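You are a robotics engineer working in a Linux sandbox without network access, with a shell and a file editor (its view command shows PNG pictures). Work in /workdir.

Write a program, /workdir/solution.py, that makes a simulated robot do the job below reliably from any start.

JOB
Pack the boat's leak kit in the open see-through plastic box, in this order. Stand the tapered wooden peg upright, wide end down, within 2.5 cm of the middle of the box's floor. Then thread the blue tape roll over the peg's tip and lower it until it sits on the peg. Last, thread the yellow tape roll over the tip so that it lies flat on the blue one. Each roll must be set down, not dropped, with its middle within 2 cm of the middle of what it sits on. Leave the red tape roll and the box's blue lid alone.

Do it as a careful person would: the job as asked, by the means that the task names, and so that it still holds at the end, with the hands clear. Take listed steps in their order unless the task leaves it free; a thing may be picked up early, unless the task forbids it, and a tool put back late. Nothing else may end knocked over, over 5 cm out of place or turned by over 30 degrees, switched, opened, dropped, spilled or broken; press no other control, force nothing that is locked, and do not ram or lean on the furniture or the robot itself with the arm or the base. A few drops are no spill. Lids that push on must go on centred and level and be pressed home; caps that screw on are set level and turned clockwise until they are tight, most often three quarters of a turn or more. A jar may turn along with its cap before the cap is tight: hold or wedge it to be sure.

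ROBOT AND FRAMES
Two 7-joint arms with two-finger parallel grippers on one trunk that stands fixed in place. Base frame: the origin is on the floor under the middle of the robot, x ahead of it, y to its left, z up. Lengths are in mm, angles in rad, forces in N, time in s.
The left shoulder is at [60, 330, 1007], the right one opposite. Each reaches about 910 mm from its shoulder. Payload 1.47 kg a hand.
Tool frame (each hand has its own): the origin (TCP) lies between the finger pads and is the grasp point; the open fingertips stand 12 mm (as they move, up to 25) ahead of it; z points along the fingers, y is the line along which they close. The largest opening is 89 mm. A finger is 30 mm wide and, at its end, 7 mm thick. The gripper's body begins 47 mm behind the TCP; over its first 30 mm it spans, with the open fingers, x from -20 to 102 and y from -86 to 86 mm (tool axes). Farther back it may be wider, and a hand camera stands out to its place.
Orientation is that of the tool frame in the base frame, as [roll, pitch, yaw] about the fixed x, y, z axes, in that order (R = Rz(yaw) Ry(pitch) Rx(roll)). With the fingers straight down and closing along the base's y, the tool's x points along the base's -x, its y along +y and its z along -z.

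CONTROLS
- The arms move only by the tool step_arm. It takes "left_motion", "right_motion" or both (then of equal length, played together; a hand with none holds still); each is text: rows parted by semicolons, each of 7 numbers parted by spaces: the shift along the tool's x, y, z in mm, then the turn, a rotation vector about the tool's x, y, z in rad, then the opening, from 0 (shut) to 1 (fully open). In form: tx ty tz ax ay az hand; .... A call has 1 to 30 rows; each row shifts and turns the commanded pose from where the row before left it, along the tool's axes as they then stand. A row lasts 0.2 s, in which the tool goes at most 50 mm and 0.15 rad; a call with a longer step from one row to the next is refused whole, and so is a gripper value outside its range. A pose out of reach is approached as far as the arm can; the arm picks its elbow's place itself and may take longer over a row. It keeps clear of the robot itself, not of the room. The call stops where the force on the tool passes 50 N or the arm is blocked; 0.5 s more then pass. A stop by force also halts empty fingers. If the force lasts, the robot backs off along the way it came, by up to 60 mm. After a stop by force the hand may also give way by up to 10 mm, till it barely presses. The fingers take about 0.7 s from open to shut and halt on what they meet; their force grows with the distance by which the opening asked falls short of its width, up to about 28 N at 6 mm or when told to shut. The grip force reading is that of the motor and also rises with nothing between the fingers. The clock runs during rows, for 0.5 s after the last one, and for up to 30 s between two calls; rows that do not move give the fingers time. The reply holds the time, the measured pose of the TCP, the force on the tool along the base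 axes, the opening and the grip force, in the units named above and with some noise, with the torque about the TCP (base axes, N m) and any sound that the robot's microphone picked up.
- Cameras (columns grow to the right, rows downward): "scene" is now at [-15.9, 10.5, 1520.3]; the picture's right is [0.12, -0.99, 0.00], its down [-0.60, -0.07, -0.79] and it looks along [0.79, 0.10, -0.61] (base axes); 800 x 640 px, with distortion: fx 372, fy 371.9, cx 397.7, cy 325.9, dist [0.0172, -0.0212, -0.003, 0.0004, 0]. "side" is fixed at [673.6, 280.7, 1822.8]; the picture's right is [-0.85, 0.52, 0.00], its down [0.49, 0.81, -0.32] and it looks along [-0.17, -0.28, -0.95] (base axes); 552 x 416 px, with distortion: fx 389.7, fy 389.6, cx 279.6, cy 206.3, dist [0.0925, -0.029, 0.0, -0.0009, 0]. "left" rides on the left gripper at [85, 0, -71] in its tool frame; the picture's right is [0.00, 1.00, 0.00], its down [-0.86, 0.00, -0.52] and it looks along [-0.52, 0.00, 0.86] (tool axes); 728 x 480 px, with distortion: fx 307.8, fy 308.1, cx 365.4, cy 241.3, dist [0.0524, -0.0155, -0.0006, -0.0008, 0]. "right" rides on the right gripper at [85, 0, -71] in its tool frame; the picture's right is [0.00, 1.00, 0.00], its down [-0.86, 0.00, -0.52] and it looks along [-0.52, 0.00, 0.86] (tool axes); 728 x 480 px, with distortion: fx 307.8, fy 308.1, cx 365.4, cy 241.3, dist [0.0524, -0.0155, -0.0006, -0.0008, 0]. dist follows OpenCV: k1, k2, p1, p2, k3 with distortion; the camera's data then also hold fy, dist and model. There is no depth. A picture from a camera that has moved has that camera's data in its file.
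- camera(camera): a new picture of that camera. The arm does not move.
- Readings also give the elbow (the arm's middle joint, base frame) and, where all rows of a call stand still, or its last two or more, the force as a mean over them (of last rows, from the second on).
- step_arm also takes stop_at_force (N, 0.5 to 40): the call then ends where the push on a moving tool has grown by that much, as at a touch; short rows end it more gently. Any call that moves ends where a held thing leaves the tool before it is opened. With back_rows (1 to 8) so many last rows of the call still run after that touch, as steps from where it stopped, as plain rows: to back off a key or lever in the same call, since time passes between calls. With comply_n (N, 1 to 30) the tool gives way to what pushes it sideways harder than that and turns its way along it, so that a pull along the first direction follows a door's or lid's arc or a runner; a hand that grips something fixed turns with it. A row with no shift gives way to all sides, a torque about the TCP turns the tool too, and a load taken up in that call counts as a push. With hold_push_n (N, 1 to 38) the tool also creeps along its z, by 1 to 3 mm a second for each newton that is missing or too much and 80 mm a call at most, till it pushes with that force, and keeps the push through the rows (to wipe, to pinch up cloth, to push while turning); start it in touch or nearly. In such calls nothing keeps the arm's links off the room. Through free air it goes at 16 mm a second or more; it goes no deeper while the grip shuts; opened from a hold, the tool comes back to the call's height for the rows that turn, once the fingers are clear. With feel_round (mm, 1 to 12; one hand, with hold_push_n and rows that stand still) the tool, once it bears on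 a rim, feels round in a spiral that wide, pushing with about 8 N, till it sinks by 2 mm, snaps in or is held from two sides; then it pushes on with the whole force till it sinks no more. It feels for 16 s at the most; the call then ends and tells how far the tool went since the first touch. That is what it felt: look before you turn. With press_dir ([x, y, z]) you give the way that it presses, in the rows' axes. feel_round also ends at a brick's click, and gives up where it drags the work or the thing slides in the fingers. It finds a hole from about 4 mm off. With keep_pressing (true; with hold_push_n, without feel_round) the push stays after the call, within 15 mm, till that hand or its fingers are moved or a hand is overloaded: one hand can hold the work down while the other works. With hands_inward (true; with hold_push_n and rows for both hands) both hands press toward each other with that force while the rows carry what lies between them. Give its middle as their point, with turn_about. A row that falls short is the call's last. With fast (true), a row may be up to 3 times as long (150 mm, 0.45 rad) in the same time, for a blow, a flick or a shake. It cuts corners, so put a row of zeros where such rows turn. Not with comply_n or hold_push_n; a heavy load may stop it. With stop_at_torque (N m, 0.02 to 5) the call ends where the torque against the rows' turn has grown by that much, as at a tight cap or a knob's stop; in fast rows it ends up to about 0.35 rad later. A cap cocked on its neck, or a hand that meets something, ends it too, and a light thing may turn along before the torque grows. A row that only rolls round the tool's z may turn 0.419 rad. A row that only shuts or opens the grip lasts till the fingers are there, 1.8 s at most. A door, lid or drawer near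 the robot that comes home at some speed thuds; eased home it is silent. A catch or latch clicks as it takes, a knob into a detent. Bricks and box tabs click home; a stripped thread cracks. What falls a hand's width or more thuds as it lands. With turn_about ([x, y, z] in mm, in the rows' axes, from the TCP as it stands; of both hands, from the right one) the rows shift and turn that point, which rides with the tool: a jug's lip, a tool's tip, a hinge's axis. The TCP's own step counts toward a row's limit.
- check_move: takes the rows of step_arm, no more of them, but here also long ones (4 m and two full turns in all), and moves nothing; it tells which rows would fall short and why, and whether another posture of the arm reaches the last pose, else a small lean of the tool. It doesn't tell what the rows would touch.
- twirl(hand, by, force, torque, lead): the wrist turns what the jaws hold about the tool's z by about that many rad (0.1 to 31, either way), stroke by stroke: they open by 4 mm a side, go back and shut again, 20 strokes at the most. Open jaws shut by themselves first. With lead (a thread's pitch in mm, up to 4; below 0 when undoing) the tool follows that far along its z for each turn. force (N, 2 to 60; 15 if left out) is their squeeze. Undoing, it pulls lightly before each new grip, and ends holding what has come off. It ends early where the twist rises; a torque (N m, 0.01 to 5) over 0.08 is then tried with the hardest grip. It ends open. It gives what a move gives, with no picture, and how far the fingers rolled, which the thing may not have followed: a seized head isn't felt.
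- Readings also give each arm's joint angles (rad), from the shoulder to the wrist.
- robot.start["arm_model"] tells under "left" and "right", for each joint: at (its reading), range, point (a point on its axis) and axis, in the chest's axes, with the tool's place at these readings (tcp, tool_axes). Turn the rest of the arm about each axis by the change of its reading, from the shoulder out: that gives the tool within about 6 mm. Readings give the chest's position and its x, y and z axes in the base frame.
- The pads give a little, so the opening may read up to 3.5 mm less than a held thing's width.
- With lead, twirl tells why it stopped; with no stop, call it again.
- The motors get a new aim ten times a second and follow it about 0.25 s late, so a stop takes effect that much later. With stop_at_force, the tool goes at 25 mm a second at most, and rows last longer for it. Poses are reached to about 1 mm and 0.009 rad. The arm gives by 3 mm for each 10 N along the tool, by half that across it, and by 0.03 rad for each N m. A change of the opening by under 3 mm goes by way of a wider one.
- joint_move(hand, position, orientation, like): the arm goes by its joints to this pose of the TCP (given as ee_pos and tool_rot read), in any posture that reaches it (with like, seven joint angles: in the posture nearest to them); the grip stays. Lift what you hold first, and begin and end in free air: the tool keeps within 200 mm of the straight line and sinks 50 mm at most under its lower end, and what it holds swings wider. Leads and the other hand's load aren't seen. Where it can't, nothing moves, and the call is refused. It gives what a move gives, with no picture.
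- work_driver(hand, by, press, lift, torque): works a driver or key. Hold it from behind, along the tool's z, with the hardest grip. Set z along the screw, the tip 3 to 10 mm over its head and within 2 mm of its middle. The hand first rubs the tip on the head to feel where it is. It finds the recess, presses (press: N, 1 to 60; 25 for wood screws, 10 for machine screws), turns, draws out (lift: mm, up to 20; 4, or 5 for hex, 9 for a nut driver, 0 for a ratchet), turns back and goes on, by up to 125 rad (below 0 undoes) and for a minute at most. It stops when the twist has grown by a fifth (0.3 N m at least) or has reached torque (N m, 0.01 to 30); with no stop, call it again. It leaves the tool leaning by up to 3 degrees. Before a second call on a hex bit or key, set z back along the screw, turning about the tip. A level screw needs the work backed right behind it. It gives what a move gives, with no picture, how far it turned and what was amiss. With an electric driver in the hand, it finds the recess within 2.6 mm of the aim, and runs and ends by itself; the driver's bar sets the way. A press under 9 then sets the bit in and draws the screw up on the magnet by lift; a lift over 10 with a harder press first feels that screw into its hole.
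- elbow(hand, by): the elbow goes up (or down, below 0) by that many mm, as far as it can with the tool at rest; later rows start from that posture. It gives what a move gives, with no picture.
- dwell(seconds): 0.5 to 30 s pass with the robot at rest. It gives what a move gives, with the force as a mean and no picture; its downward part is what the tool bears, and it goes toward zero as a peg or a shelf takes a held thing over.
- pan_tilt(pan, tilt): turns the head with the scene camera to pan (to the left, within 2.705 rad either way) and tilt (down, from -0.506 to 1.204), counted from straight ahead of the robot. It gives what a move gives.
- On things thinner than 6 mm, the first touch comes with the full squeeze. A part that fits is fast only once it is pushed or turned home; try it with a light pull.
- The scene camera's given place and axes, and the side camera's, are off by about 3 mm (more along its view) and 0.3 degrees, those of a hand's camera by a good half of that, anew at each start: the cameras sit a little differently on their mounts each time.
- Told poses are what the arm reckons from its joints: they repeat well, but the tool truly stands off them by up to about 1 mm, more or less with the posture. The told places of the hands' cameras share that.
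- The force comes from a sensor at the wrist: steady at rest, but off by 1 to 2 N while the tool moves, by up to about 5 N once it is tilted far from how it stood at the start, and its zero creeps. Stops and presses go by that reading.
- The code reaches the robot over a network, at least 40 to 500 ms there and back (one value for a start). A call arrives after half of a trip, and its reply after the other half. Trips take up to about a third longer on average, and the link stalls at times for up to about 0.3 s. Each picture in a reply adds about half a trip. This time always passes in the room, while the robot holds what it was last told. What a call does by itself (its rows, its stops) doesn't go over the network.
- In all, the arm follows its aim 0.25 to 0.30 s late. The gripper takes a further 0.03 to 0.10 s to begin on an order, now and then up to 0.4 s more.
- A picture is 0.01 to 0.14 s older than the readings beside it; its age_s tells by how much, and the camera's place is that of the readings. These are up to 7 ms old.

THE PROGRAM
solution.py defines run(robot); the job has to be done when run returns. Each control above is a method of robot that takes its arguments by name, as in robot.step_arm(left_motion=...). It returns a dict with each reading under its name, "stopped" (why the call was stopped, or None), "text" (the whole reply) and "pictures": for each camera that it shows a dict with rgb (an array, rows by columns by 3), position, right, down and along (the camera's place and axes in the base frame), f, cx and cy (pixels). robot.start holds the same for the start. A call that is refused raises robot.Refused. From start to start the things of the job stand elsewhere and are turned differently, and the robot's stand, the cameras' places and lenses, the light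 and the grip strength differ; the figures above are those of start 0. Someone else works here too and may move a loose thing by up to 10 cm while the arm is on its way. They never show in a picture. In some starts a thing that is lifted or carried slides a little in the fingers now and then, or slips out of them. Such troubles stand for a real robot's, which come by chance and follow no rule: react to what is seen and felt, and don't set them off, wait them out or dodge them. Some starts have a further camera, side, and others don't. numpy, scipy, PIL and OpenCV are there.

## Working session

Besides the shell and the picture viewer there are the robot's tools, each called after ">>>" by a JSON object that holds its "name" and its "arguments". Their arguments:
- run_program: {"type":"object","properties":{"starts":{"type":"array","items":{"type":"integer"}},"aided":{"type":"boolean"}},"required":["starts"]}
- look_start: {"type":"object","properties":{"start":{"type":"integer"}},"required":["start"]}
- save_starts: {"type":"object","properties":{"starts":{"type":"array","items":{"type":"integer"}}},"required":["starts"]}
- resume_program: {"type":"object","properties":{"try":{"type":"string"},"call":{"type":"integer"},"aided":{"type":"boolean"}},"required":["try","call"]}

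Start 0 reads:
t: 0.0
left_ee_pos: [358.6, 157.8, 1204.2]
left_tool_rot: [3.142, -0.002, -3.14]
left_ft_force: [0.0, 0.0, 0.0]
left_wrist_torque: [0.0, 0.0, 0.0]
left_opening: 88.9
left_grip_force: 0.1
left_joint angles: [1.173, -0.396, -0.452, 1.688, -0.173, 1.81, -2.429]
left_elbow: [53.9, 403.0, 1295.9]
right_ee_pos: [381.0, -90.7, 1131.2]
right_tool_rot: [3.142, 0.0, 3.141]
right_ft_force: [0.0, 0.0, 0.0]
right_wrist_torque: [0.0, 0.0, 0.0]
right_opening: 88.9
right_grip_force: 0.1
right_joint angles: [0.775, -0.243, -0.112, 1.822, -0.028, 1.56, -2.475]
right_elbow: [49.9, -347.9, 1304.0]
chest position: [0.0, 0.1, 1007.0]
chest axes: [[1.0, 0.0, 0.0], [0.0, 1.0, 0.0], [0.0, 0.0, 1.0]]
head pan, tilt: [0.122, 0.653]
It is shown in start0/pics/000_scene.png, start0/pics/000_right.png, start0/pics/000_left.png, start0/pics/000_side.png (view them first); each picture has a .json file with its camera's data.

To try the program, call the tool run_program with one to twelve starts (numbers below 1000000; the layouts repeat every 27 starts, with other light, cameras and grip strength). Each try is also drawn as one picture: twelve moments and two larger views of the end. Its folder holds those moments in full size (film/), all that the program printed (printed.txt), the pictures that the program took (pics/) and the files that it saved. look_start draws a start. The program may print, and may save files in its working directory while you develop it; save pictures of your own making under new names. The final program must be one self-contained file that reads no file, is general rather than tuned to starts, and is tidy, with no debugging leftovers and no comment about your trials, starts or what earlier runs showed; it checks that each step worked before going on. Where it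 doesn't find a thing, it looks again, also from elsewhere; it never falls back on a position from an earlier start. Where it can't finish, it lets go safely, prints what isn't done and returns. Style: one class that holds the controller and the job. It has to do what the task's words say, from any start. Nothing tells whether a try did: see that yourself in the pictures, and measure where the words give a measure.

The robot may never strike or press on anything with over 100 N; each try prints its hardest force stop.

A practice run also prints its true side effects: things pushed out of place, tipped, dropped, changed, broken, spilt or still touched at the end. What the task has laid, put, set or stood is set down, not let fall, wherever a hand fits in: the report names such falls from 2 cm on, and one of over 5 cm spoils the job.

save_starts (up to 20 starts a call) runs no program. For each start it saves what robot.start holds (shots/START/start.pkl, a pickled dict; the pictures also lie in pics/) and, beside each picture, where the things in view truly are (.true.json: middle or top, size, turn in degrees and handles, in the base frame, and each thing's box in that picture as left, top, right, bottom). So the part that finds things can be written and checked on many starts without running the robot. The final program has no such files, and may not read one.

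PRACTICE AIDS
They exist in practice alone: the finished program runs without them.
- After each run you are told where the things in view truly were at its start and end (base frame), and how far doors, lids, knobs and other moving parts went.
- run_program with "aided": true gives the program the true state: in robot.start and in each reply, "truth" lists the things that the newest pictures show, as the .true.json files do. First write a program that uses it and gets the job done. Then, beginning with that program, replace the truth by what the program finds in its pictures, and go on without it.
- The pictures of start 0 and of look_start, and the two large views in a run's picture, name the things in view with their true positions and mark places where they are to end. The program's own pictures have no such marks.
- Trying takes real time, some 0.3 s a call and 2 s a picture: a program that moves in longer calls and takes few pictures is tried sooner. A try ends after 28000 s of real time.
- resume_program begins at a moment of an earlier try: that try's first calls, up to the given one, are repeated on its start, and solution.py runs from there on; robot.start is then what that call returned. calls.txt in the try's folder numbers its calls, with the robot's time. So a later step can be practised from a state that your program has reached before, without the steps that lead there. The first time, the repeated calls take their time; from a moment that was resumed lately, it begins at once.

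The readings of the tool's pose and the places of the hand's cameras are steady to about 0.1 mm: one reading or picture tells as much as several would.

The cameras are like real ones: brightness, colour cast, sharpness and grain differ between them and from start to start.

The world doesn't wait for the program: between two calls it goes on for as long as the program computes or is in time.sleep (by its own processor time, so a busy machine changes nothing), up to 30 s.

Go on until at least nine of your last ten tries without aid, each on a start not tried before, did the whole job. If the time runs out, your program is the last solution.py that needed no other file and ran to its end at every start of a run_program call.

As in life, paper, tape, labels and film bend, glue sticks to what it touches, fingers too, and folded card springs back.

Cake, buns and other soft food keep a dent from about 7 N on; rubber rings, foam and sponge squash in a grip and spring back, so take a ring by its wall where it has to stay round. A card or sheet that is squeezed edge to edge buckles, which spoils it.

```bash
cd /workdir; ls -laR . | head -50; cat start0/pics/*.json; nproc; python3 -c "import cv2, scipy, numpy; print(cv2.__version__, scipy.__version__, numpy.__version__)"
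```

```text
.:
total 16
drwxr-xr-x  4 agent agent 4096 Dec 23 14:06 .
drwxr-xr-x 22 root  root  4096 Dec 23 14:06 ..
drwxr-xr-x  2 agent agent 4096 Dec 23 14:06 pics
drwxr-xr-x  3 agent agent 4096 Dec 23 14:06 start0

./pics:
total 8
drwxr-xr-x 2 agent agent 4096 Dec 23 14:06 .
drwxr-xr-x 4 agent agent 4096 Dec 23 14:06 ..

./start0:
total 12
drwxr-xr-x 3 agent agent 4096 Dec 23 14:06 .
drwxr-xr-x 4 agent agent 4096 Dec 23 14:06 ..
drwxr-xr-x 2 agent agent 4096 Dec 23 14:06 pics

./start0/pics:
total 2036
drwxr-xr-x 2 agent agent   4096 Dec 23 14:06 .
drwxr-xr-x 3 agent agent   4096 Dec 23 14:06 ..
-rw-r--r-- 1 agent agent    275 Jan  1  1970 000_left.json
-rw-r--r-- 1 agent agent 458322 Jan  1  1970 000_left.png
-rw-r--r-- 1 agent agent    275 Jan  1  1970 000_right.json
-rw-r--r-- 1 agent agent 526794 Jan  1  1970 000_right.png
-rw-r--r-- 1 agent agent    271 Jan  1  1970 000_scene.json
-rw-r--r-- 1 agent agent 688532 Jan  1  1970 000_scene.png
-rw-r--r-- 1 agent agent    271 Jan  1  1970 000_side.json
-rw-r--r-- 1 agent agent 377975 Jan  1  1970 000_side.png
{"position": [274.0, 158.7, 1276.5], "right": [-0.0009, 1.0, -0.0012], "down": [0.8563, 0.0014, 0.5165], "along": [0.5165, -0.0006, -0.8563], "f": 307.8, "cx": 365.4, "cy": 241.3, "fy": 308.1, "dist": [0.0524, -0.0155, -0.0006, -0.0008, 0], "model": "radial", "age_s": 0.037}{"position": [296.5, -90.8, 1203.3], "right": [-0.0004, 1.0, -0.0007], "down": [0.8555, 0.0007, 0.5178], "along": [0.5178, -0.0003, -0.8555], "f": 307.8, "cx": 365.4, "cy": 241.3, "fy": 308.1, "dist": [0.0524, -0.0155, -0.0006, -0.0008, 0], "model": "radial", "age_s": 0.028}{"position": [-15.9, 10.5, 1520.3], "right": [0.1219, -0.9925, 0.0], "down": [-0.6022, -0.074, -0.7949], "along": [0.789, 0.0969, -0.6068], "f": 372.0, "cx": 397.7, "cy": 325.9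, "fy": 371.9, "dist": [0.0172, -0.0212, -0.003, 0.0004, 0], "model": "radial", "age_s": 0.041}{"position": [673.6, 280.7, 1822.8], "right": [-0.8544, 0.5196, 0.0], "down": [0.4916, 0.8084, -0.3237], "along": [-0.1682, -0.2766, -0.9462], "f": 389.7, "cx": 279.6, "cy": 206.3, "fy": 389.6, "dist": [0.0925, -0.029, 0.0, -0.0009, 0], "model": "radial", "age_s": 0.038}2
4.12.0 1.16.1 2.3.5
```

View /workdir/start0/pics/000_scene.png

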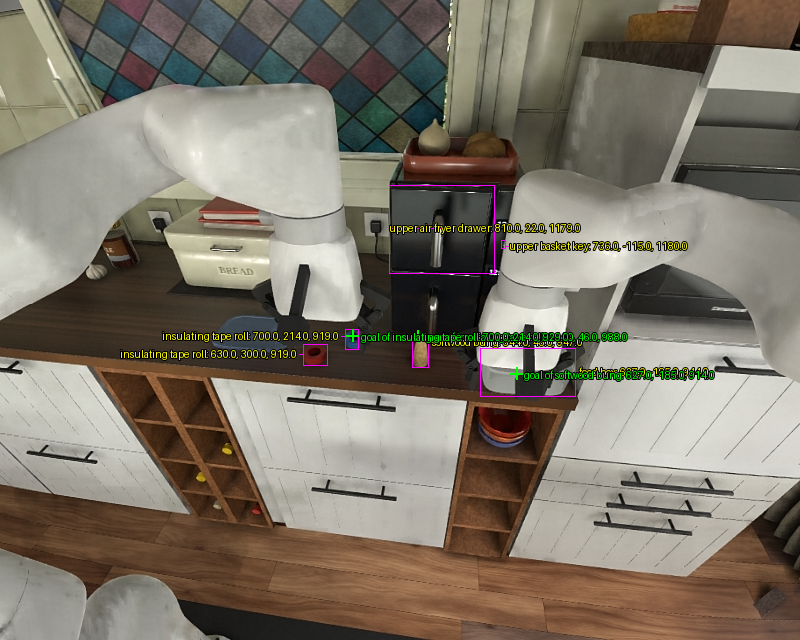

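View /workdir/start0/pics/000_right.png

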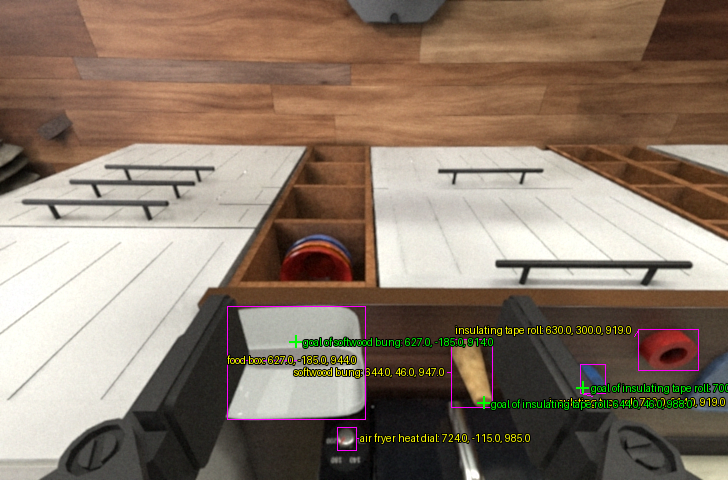

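View /workdir/start0/pics/000_left.png

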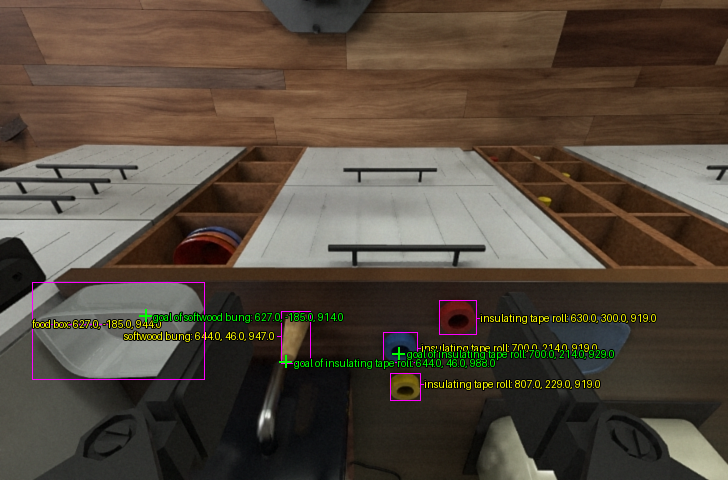

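View /workdir/start0/pics/000_side.png

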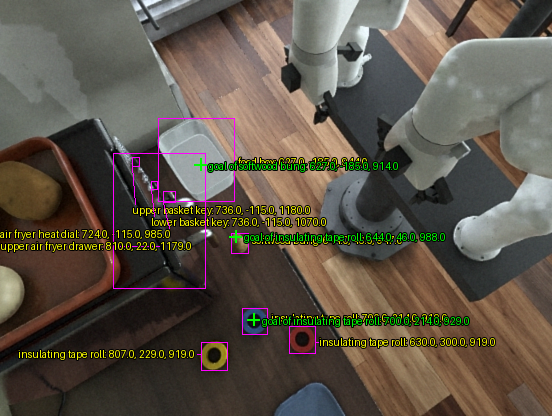

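>>> {"name": "save_starts", "arguments": {"starts": [0,1,2,3,4,5,6,7,8,9,10,11,12,13,14,15,16,17,18,19]}}

```text
shots/0: start.pkl, pics/000_scene.true.json, pics/000_right.true.json, pics/000_left.true.json, pics/000_side.true.json
shots/1: start.pkl, pics/000_scene.true.json, pics/000_right.true.json, pics/000_left.true.json, pics/000_side.true.json
shots/2: start.pkl, pics/000_scene.true.json, pics/000_right.true.json, pics/000_left.true.json, pics/000_side.true.json
shots/3: start.pkl, pics/000_scene.true.json, pics/000_right.true.json, pics/000_left.true.json, pics/000_side.true.json
shots/4: start.pkl, pics/000_scene.true.json, pics/000_right.true.json, pics/000_left.true.json, pics/000_side.true.json
shots/5: start.pkl, pics/000_scene.true.json, pics/000_right.true.json, pics/000_left.true.json, pics/000_side.true.json
shots/6: start.pkl, pics/000_scene.true.json, pics/000_right.true.json, pics/000_left.true.json, pics/000_side.true.json
shots/7: start.pkl, pics/000_scene.true.json, pics/000_right.true.json, pics/000_left.true.json, pics/000_side.true.json
shots/8: start.pkl, pics/000_scene.true.json, pics/000_right.true.json, pics/000_left.true.json, pics/000_side.true.json
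shots/9: start.pkl, pics/000_scene.true.json, pics/000_right.true.json, pics/000_left.true.json, pics/000_side.true.json
shots/10: start.pkl, pics/000_scene.true.json, pics/000_right.true.json, pics/000_left.true.json, pics/000_side.true.json
shots/11: start.pkl, pics/000_scene.true.json, pics/000_right.true.json, pics/000_left.true.json, pics/000_side.true.json
shots/12: start.pkl, pics/000_scene.true.json, pics/000_right.true.json, pics/000_left.true.json, pics/000_side.true.json
shots/13: start.pkl, pics/000_scene.true.json, pics/000_right.true.json, pics/000_left.true.json, pics/000_side.true.json
shots/14: start.pkl, pics/000_scene.true.json, pics/000_right.true.json, pics/000_left.true.json, pics/000_side.true.json
shots/15: start.pkl, pics/000_scene.true.json, pics/000_right.true.json, pics/000_left.true.json, pics/000_side.true.json
shots/16: start.pkl, pics/000_scene.true.json, pics/000_right.true.json, pics/000_left.true.json, pics/000_side.true.json
shots/17: start.pkl, pics/000_scene.true.json, pics/000_right.true.json, pics/000_left.true.json, pics/000_side.true.json
shots/18: start.pkl, pics/000_scene.true.json, pics/000_right.true.json, pics/000_left.true.json, pics/000_side.true.json
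shots/19: start.pkl, pics/000_scene.true.json, pics/000_right.true.json, pics/000_left.true.json, pics/000_side.true.json
```

```bash
cd /workdir; ls shots/0 shots/0/pics; cat shots/0/pics/000_left.true.json; echo; cat shots/0/pics/000_side.true.json; python3 -c "
import pickle
d=pickle.load(open('shots/0/start.pkl','rb'))
for k,v in d.items():
    if k=='pictures':
        for c,p in v.items(): print(c,{a:(b if a!='rgb' else b.shape) for a,b in p.items()})
    else: print(k,repr(v))
"
```

```text
shots/0:
pics
start.pkl

shots/0/pics:
000_left.json
000_left.png
000_left.true.json
000_right.json
000_right.png
000_right.true.json
000_scene.json
000_scene.png
000_scene.true.json
000_side.json
000_side.png
000_side.true.json
{"time_s": 0.0, "things": [{"name": "softwood bung", "centre": [644.0, 46.0, 947.0], "size": [40.0, 40.0, 75.0], "yaw": 79.0, "tilt": 0, "foot_top_z": [910.0, 985.0], "box": [281, 311, 310, 363]}, {"name": "blue box", "top": [627.0, -185.0, 914.0], "size": [126.0, 86.0], "yaw": 93.0}, {"name": "insulating tape roll", "centre": [700.0, 214.0, 919.0], "size": [54.0, 54.0, 18.0], "yaw": 77.0, "tilt": 0, "foot_top_z": [910.0, 928.0], "box": [383, 332, 417, 362]}, {"name": "insulating tape roll", "centre": [807.0, 229.0, 919.0], "size": [54.0, 54.0, 18.0], "yaw": -2.0, "tilt": 0, "foot_top_z": [910.0, 928.0], "box": [390, 373, 420, 400]}, {"name": "food box", "centre": [627.0, -185.0, 944.0], "size": [187.0, 128.0, 67.0], "yaw": 93.0, "tilt": 0, "foot_top_z": [910.0, 977.0], "box": [32, 282, 204, 379]}, {"name": "upper basket key", "centre": [736.0, -115.0, 1180.0], "handles": [[733.0, -115.0, 1180.0]], "moves": "slides", "axis": [1.0, 0.0, 0.0], "now": -0.0, "shut_open": [0.0, 3.0]}, {"name": "lower basket key", "centre": [736.0, -115.0, 1070.0], "handles":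 [[733.0, -115.0, 1070.0]], "moves": "slides", "axis": [1.0, 0.0, 0.0], "now": -0.0, "shut_open": [0.0, 3.0]}, {"name": "air fryer heat dial", "centre": [724.0, -115.0, 985.0], "handles": [[721.0, -115.0, 985.0]], "moves": "turns", "axis": [1.0, 0.0, 0.0], "pivot": [740.0, -115.0, 985.0], "now": 140.0, "shut_open": [0.0, 210.0]}, {"name": "insulating tape roll", "centre": [630.0, 300.0, 919.0], "size": [54.0, 54.0, 18.0], "yaw": -90.0, "tilt": 0, "foot_top_z": [910.0, 928.0], "box": [439, 300, 476, 334]}, {"name": "upper air fryer drawer", "centre": [810.0, 22.0, 1179.0], "handles": [[691.0, 25.0, 1186.0]], "moves": "slides", "axis": [-1.0, 0.0, 0.0], "now": 0.0, "shut_open": [0.0, 220.0]}]}
{"time_s": 0.0, "things": [{"name": "softwood bung", "centre": [644.0, 46.0, 947.0], "size": [40.0, 40.0, 75.0], "yaw": 79.0, "tilt": 0, "foot_top_z": [910.0, 985.0], "box": [231, 233, 248, 253]}, {"name": "blue box", "top": [627.0, -185.0, 914.0], "size": [126.0, 86.0], "yaw": 93.0}, {"name": "insulating tape roll", "centre": [700.0, 214.0, 919.0], "size": [54.0, 54.0, 18.0], "yaw": 77.0, "tilt": 0, "foot_top_z": [910.0, 928.0], "box": [242, 308, 267, 334]}, {"name": "insulating tape roll", "centre": [807.0, 229.0, 919.0], "size": [54.0, 54.0, 18.0], "yaw": -2.0, "tilt": 0, "foot_top_z": [910.0, 928.0], "box": [201, 342, 227, 370]}, {"name": "food box", "centre": [627.0, -185.0, 944.0], "size": [187.0, 128.0, 67.0], "yaw": 93.0, "tilt": 0, "foot_top_z": [910.0, 977.0], "box": [158, 118, 234, 201]}, {"name": "upper basket key", "centre": [736.0, -115.0, 1180.0], "handles": [[733.0, -115.0, 1180.0]], "moves": "slides", "axis": [1.0, 0.0, 0.0], "now": -0.0, "shut_open": [0.0, 3.0], "box": [132, 157, 139, 166]}, {"name": "lower basket key", "centre": [736.0, -115.0, 1070.0], "handles":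 [[733.0, -115.0, 1070.0]], "moves": "slides", "axis": [1.0, 0.0, 0.0], "now": -0.0, "shut_open": [0.0, 3.0], "box": [151, 181, 157, 189]}, {"name": "air fryer heat dial", "centre": [724.0, -115.0, 985.0], "handles": [[721.0, -115.0, 985.0]], "moves": "turns", "axis": [1.0, 0.0, 0.0], "pivot": [740.0, -115.0, 985.0], "now": 140.0, "shut_open": [0.0, 210.0], "box": [163, 191, 175, 202]}, {"name": "insulating tape roll", "centre": [630.0, 300.0, 919.0], "size": [54.0, 54.0, 18.0], "yaw": -90.0, "tilt": 0, "foot_top_z": [910.0, 928.0], "box": [289, 326, 315, 353]}, {"name": "upper air fryer drawer", "centre": [810.0, 22.0, 1179.0], "handles": [[691.0, 25.0, 1186.0]], "moves": "slides", "axis": [-1.0, 0.0, 0.0], "now": 0.0, "shut_open": [0.0, 220.0], "box": [113, 153, 205, 288]}]}stopped None
text 't: 0.0\nleft_ee_pos: [358.6, 157.8, 1204.2]\nleft_tool_rot: [3.142, -0.002, -3.14]\nleft_ft_force: [0.0, 0.0, 0.0]\nleft_wrist_torque: [0.0, 0.0, 0.0]\nleft_opening: 88.9\nleft_grip_force: 0.1\nleft_joint angles: [1.173, -0.396, -0.452, 1.688, -0.173, 1.81, -2.429]\nleft_elbow: [53.9, 403.0, 1295.9]\nright_ee_pos: [381.0, -90.7, 1131.2]\nright_tool_rot: [3.142, 0.0, 3.141]\nright_ft_force: [0.0, 0.0, 0.0]\nright_wrist_torque: [0.0, 0.0, 0.0]\nright_opening: 88.9\nright_grip_force: 0.1\nright_joint angles: [0.775, -0.243, -0.112, 1.822, -0.028, 1.56, -2.475]\nright_elbow: [49.9, -347.9, 1304.0]\nchest position: [0.0, 0.1, 1007.0]\nchest axes: [[1.0, 0.0, 0.0], [0.0, 1.0, 0.0], [0.0, 0.0, 1.0]]\nhead pan, tilt: [0.122, 0.653]'
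t 0.0
left_ee_pos [358.6, 157.8, 1204.2]
left_tool_rot [3.142, -0.002, -3.14]
left_ft_force [0.0, 0.0, 0.0]
left_wrist_torque [0.0, 0.0, 0.0]
left_opening 88.9
left_grip_force 0.1
left_joint angles [1.173, -0.396, -0.452, 1.688, -0.173, 1.81, -2.429]
left_elbow [53.9, 403.0, 1295.9]
right_ee_pos [381.0, -90.7, 1131.2]
right_tool_rot [3.142, 0.0, 3.141]
right_ft_force [0.0, 0.0, 0.0]
right_wrist_torque [0.0, 0.0, 0.0]
right_opening 88.9
right_grip_force 0.1
right_joint angles [0.775, -0.243, -0.112, 1.822, -0.028, 1.56, -2.475]
right_elbow [49.9, -347.9, 1304.0]
chest position [0.0, 0.1, 1007.0]
chest axes [[1.0, 0.0, 0.0], [0.0, 1.0, 0.0], [0.0, 0.0, 1.0]]
head pan, tilt [0.122, 0.653]
scene {'position': array([ -15.9,   10.5, 1520.3]), 'right': array([ 0.1219, -0.9925,  0.    ]), 'down': array([-0.6022, -0.074 , -0.7949]), 'along': array([ 0.789 ,  0.0969, -0.6068]), 'f': 372.0, 'cx': 397.7, 'cy': 325.9, 'fy': 371.9, 'dist': array([ 0.0172, -0.0212, -0.003 ,  0.0004,  0.    ]), 'model': 'radial', 'age_s': 0.041, 'rgb': (640, 800, 3)}
right {'position': array([ 296.5,  -90.8, 1203.3]), 'right': array([-4.e-04,  1.e+00, -7.e-04]), 'down': array([8.555e-01, 7.000e-04, 5.178e-01]), 'along': array([ 5.178e-01, -3.000e-04, -8.555e-01]), 'f': 307.8, 'cx': 365.4, 'cy': 241.3, 'fy': 308.1, 'dist': array([ 0.0524, -0.0155, -0.0006, -0.0008,  0.    ]), 'model': 'radial', 'age_s': 0.028, 'rgb': (480, 728, 3)}
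left {'position': array([ 274. ,  158.7, 1276.5]), 'right': array([-9.0e-04,  1.0e+00, -1.2e-03]), 'down': array([0.8563, 0.0014, 0.5165]), 'along': array([ 5.165e-01, -6.000e-04, -8.563e-01]), 'f': 307.8, 'cx': 365.4, 'cy': 241.3, 'fy': 308.1, 'dist': array([ 0.0524, -0.0155, -0.0006, -0.0008,  0.    ]), 'model': 'radial', 'age_s': 0.037, 'rgb': (480, 728, 3)}
side {'position': array([ 673.6,  280.7, 1822.8]), 'right': array([-0.8544,  0.5196,  0.    ]), 'down': array([ 0.4916,  0.8084, -0.3237]), 'along': array([-0.1682, -0.2766, -0.9462]), 'f': 389.7, 'cx': 279.6, 'cy': 206.3, 'fy': 389.6, 'dist': array([ 0.0925, -0.029 ,  0.    , -0.0009,  0.    ]), 'model': 'radial', 'age_s': 0.038, 'rgb': (416, 552, 3)}
arm_model {'left': {'at': [1.17338, -0.39549, -0.45152, 1.68704, -0.17279, 1.8106, -2.42932], 'range': [[-3.05433, 3.05433], [-2.02458, 2.05949], [-3.05433, 3.05433], [-0.05236, 3.15905], [-3.05433, 3.05433], [-1.65806, 3.10669], [-3.05433, 3.05433]], 'point': [[60.0, 330.0, 0.0], [60.0, 330.0, 0.0], [16.3, 434.1, 270.4], [54.3, 402.8, 288.6], [301.5, 207.6, 444.0], [301.5, 207.6, 444.0], [358.9, 157.9, 347.0]], 'axis': [[0.0, 0.0, -1.0], [0.9221, 0.387, 0.0], [0.1491, -0.3552, -0.9228], [0.6738, 0.7195, -0.1681], [-0.7361, 0.6339, -0.2373], [0.6528, 0.7575, -0.0012], [0.001, 0.0007, 1.0]], 'slides': [False, False, False, False, False, False, False], 'tcp': [358.8, 157.8, 197.2], 'tool_axes': [[-1.0, -0.0011, 0.001], [-0.0011, 1.0, -0.0007], [-0.001, -0.0007, -1.0]]}, 'right': {'at': [0.77528, -0.24312, -0.1124, 1.8223, -0.0274, 1.56067, -2.47558], 'range': [[-3.05433, 3.05433], [-2.02458, 2.05949], [-3.05433, 3.05433], [-0.05236, 3.15905], [-3.05433, 3.05433], [-1.65806, 3.10669], [-3.05433, 3.05433]], 'point': [[60.0, -330.0, 0.0], [60.0, -330.0, 0.0], [9.6, -379.4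, 284.4], [49.9, -348.2, 296.9], [321.0, -137.6, 371.0], [321.0, -137.6, 371.0], [380.8, -90.7, 274.1]], 'axis': [[0.0, 0.0, 1.0], [-0.6999, 0.7142, 0.0], [-0.172, -0.1685, 0.9706], [-0.6177, 0.786, 0.027], [0.786, 0.6181, -0.0098], [-0.6181, 0.7861, -0.0003], [0.0005, -0.0001, -1.0]], 'slides': [False, False, False, False, False, False, False], 'tcp': [380.9, -90.7, 124.3], 'tool_axes': [[-1.0, -0.0003, -0.0005], [-0.0003, 1.0, -0.0001], [0.0005, -0.0001, -1.0]]}}
```

>>> {"name": "save_starts", "arguments": {"starts": [20,21,22,23,24,25,26,27,28,29,30,31,32,33,34,35,36,37,38,39]}}

```text
shots/20: start.pkl, pics/000_scene.true.json, pics/000_right.true.json, pics/000_left.true.json, pics/000_side.true.json
shots/21: start.pkl, pics/000_scene.true.json, pics/000_right.true.json, pics/000_left.true.json, pics/000_side.true.json
shots/22: start.pkl, pics/000_scene.true.json, pics/000_right.true.json, pics/000_left.true.json, pics/000_side.true.json
shots/23: start.pkl, pics/000_scene.true.json, pics/000_right.true.json, pics/000_left.true.json, pics/000_side.true.json
shots/24: start.pkl, pics/000_scene.true.json, pics/000_right.true.json, pics/000_left.true.json, pics/000_side.true.json
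shots/25: start.pkl, pics/000_scene.true.json, pics/000_right.true.json, pics/000_left.true.json, pics/000_side.true.json
shots/26: start.pkl, pics/000_scene.true.json, pics/000_right.true.json, pics/000_left.true.json, pics/000_side.true.json
shots/27: start.pkl, pics/000_scene.true.json, pics/000_right.true.json, pics/000_left.true.json, pics/000_side.true.json
shots/28: start.pkl, pics/000_scene.true.json, pics/000_right.true.json, pics/000_left.true.json, pics/000_side.true.json
shots/29: start.pkl, pics/000_scene.true.json, pics/000_right.true.json, pics/000_left.true.json, pics/000_side.true.json
shots/30: start.pkl, pics/000_scene.true.json, pics/000_right.true.json, pics/000_left.true.json, pics/000_side.true.json
shots/31: start.pkl, pics/000_scene.true.json, pics/000_right.true.json, pics/000_left.true.json, pics/000_side.true.json
shots/32: start.pkl, pics/000_scene.true.json, pics/000_right.true.json, pics/000_left.true.json, pics/000_side.true.json
shots/33: start.pkl, pics/000_scene.true.json, pics/000_right.true.json, pics/000_left.true.json, pics/000_side.true.json
shots/34: start.pkl, pics/000_scene.true.json, pics/000_right.true.json, pics/000_left.true.json, pics/000_side.true.json
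shots/35: start.pkl, pics/000_scene.true.json, pics/000_right.true.json, pics/000_left.true.json, pics/000_side.true.json
shots/36: start.pkl, pics/000_scene.true.json, pics/000_right.true.json, pics/000_left.true.json, pics/000_side.true.json
shots/37: start.pkl, pics/000_scene.true.json, pics/000_right.true.json, pics/000_left.true.json, pics/000_side.true.json
shots/38: start.pkl, pics/000_scene.true.json, pics/000_right.true.json, pics/000_left.true.json, pics/000_side.true.json
shots/39: start.pkl, pics/000_scene.true.json, pics/000_right.true.json, pics/000_left.true.json, pics/000_side.true.json
```

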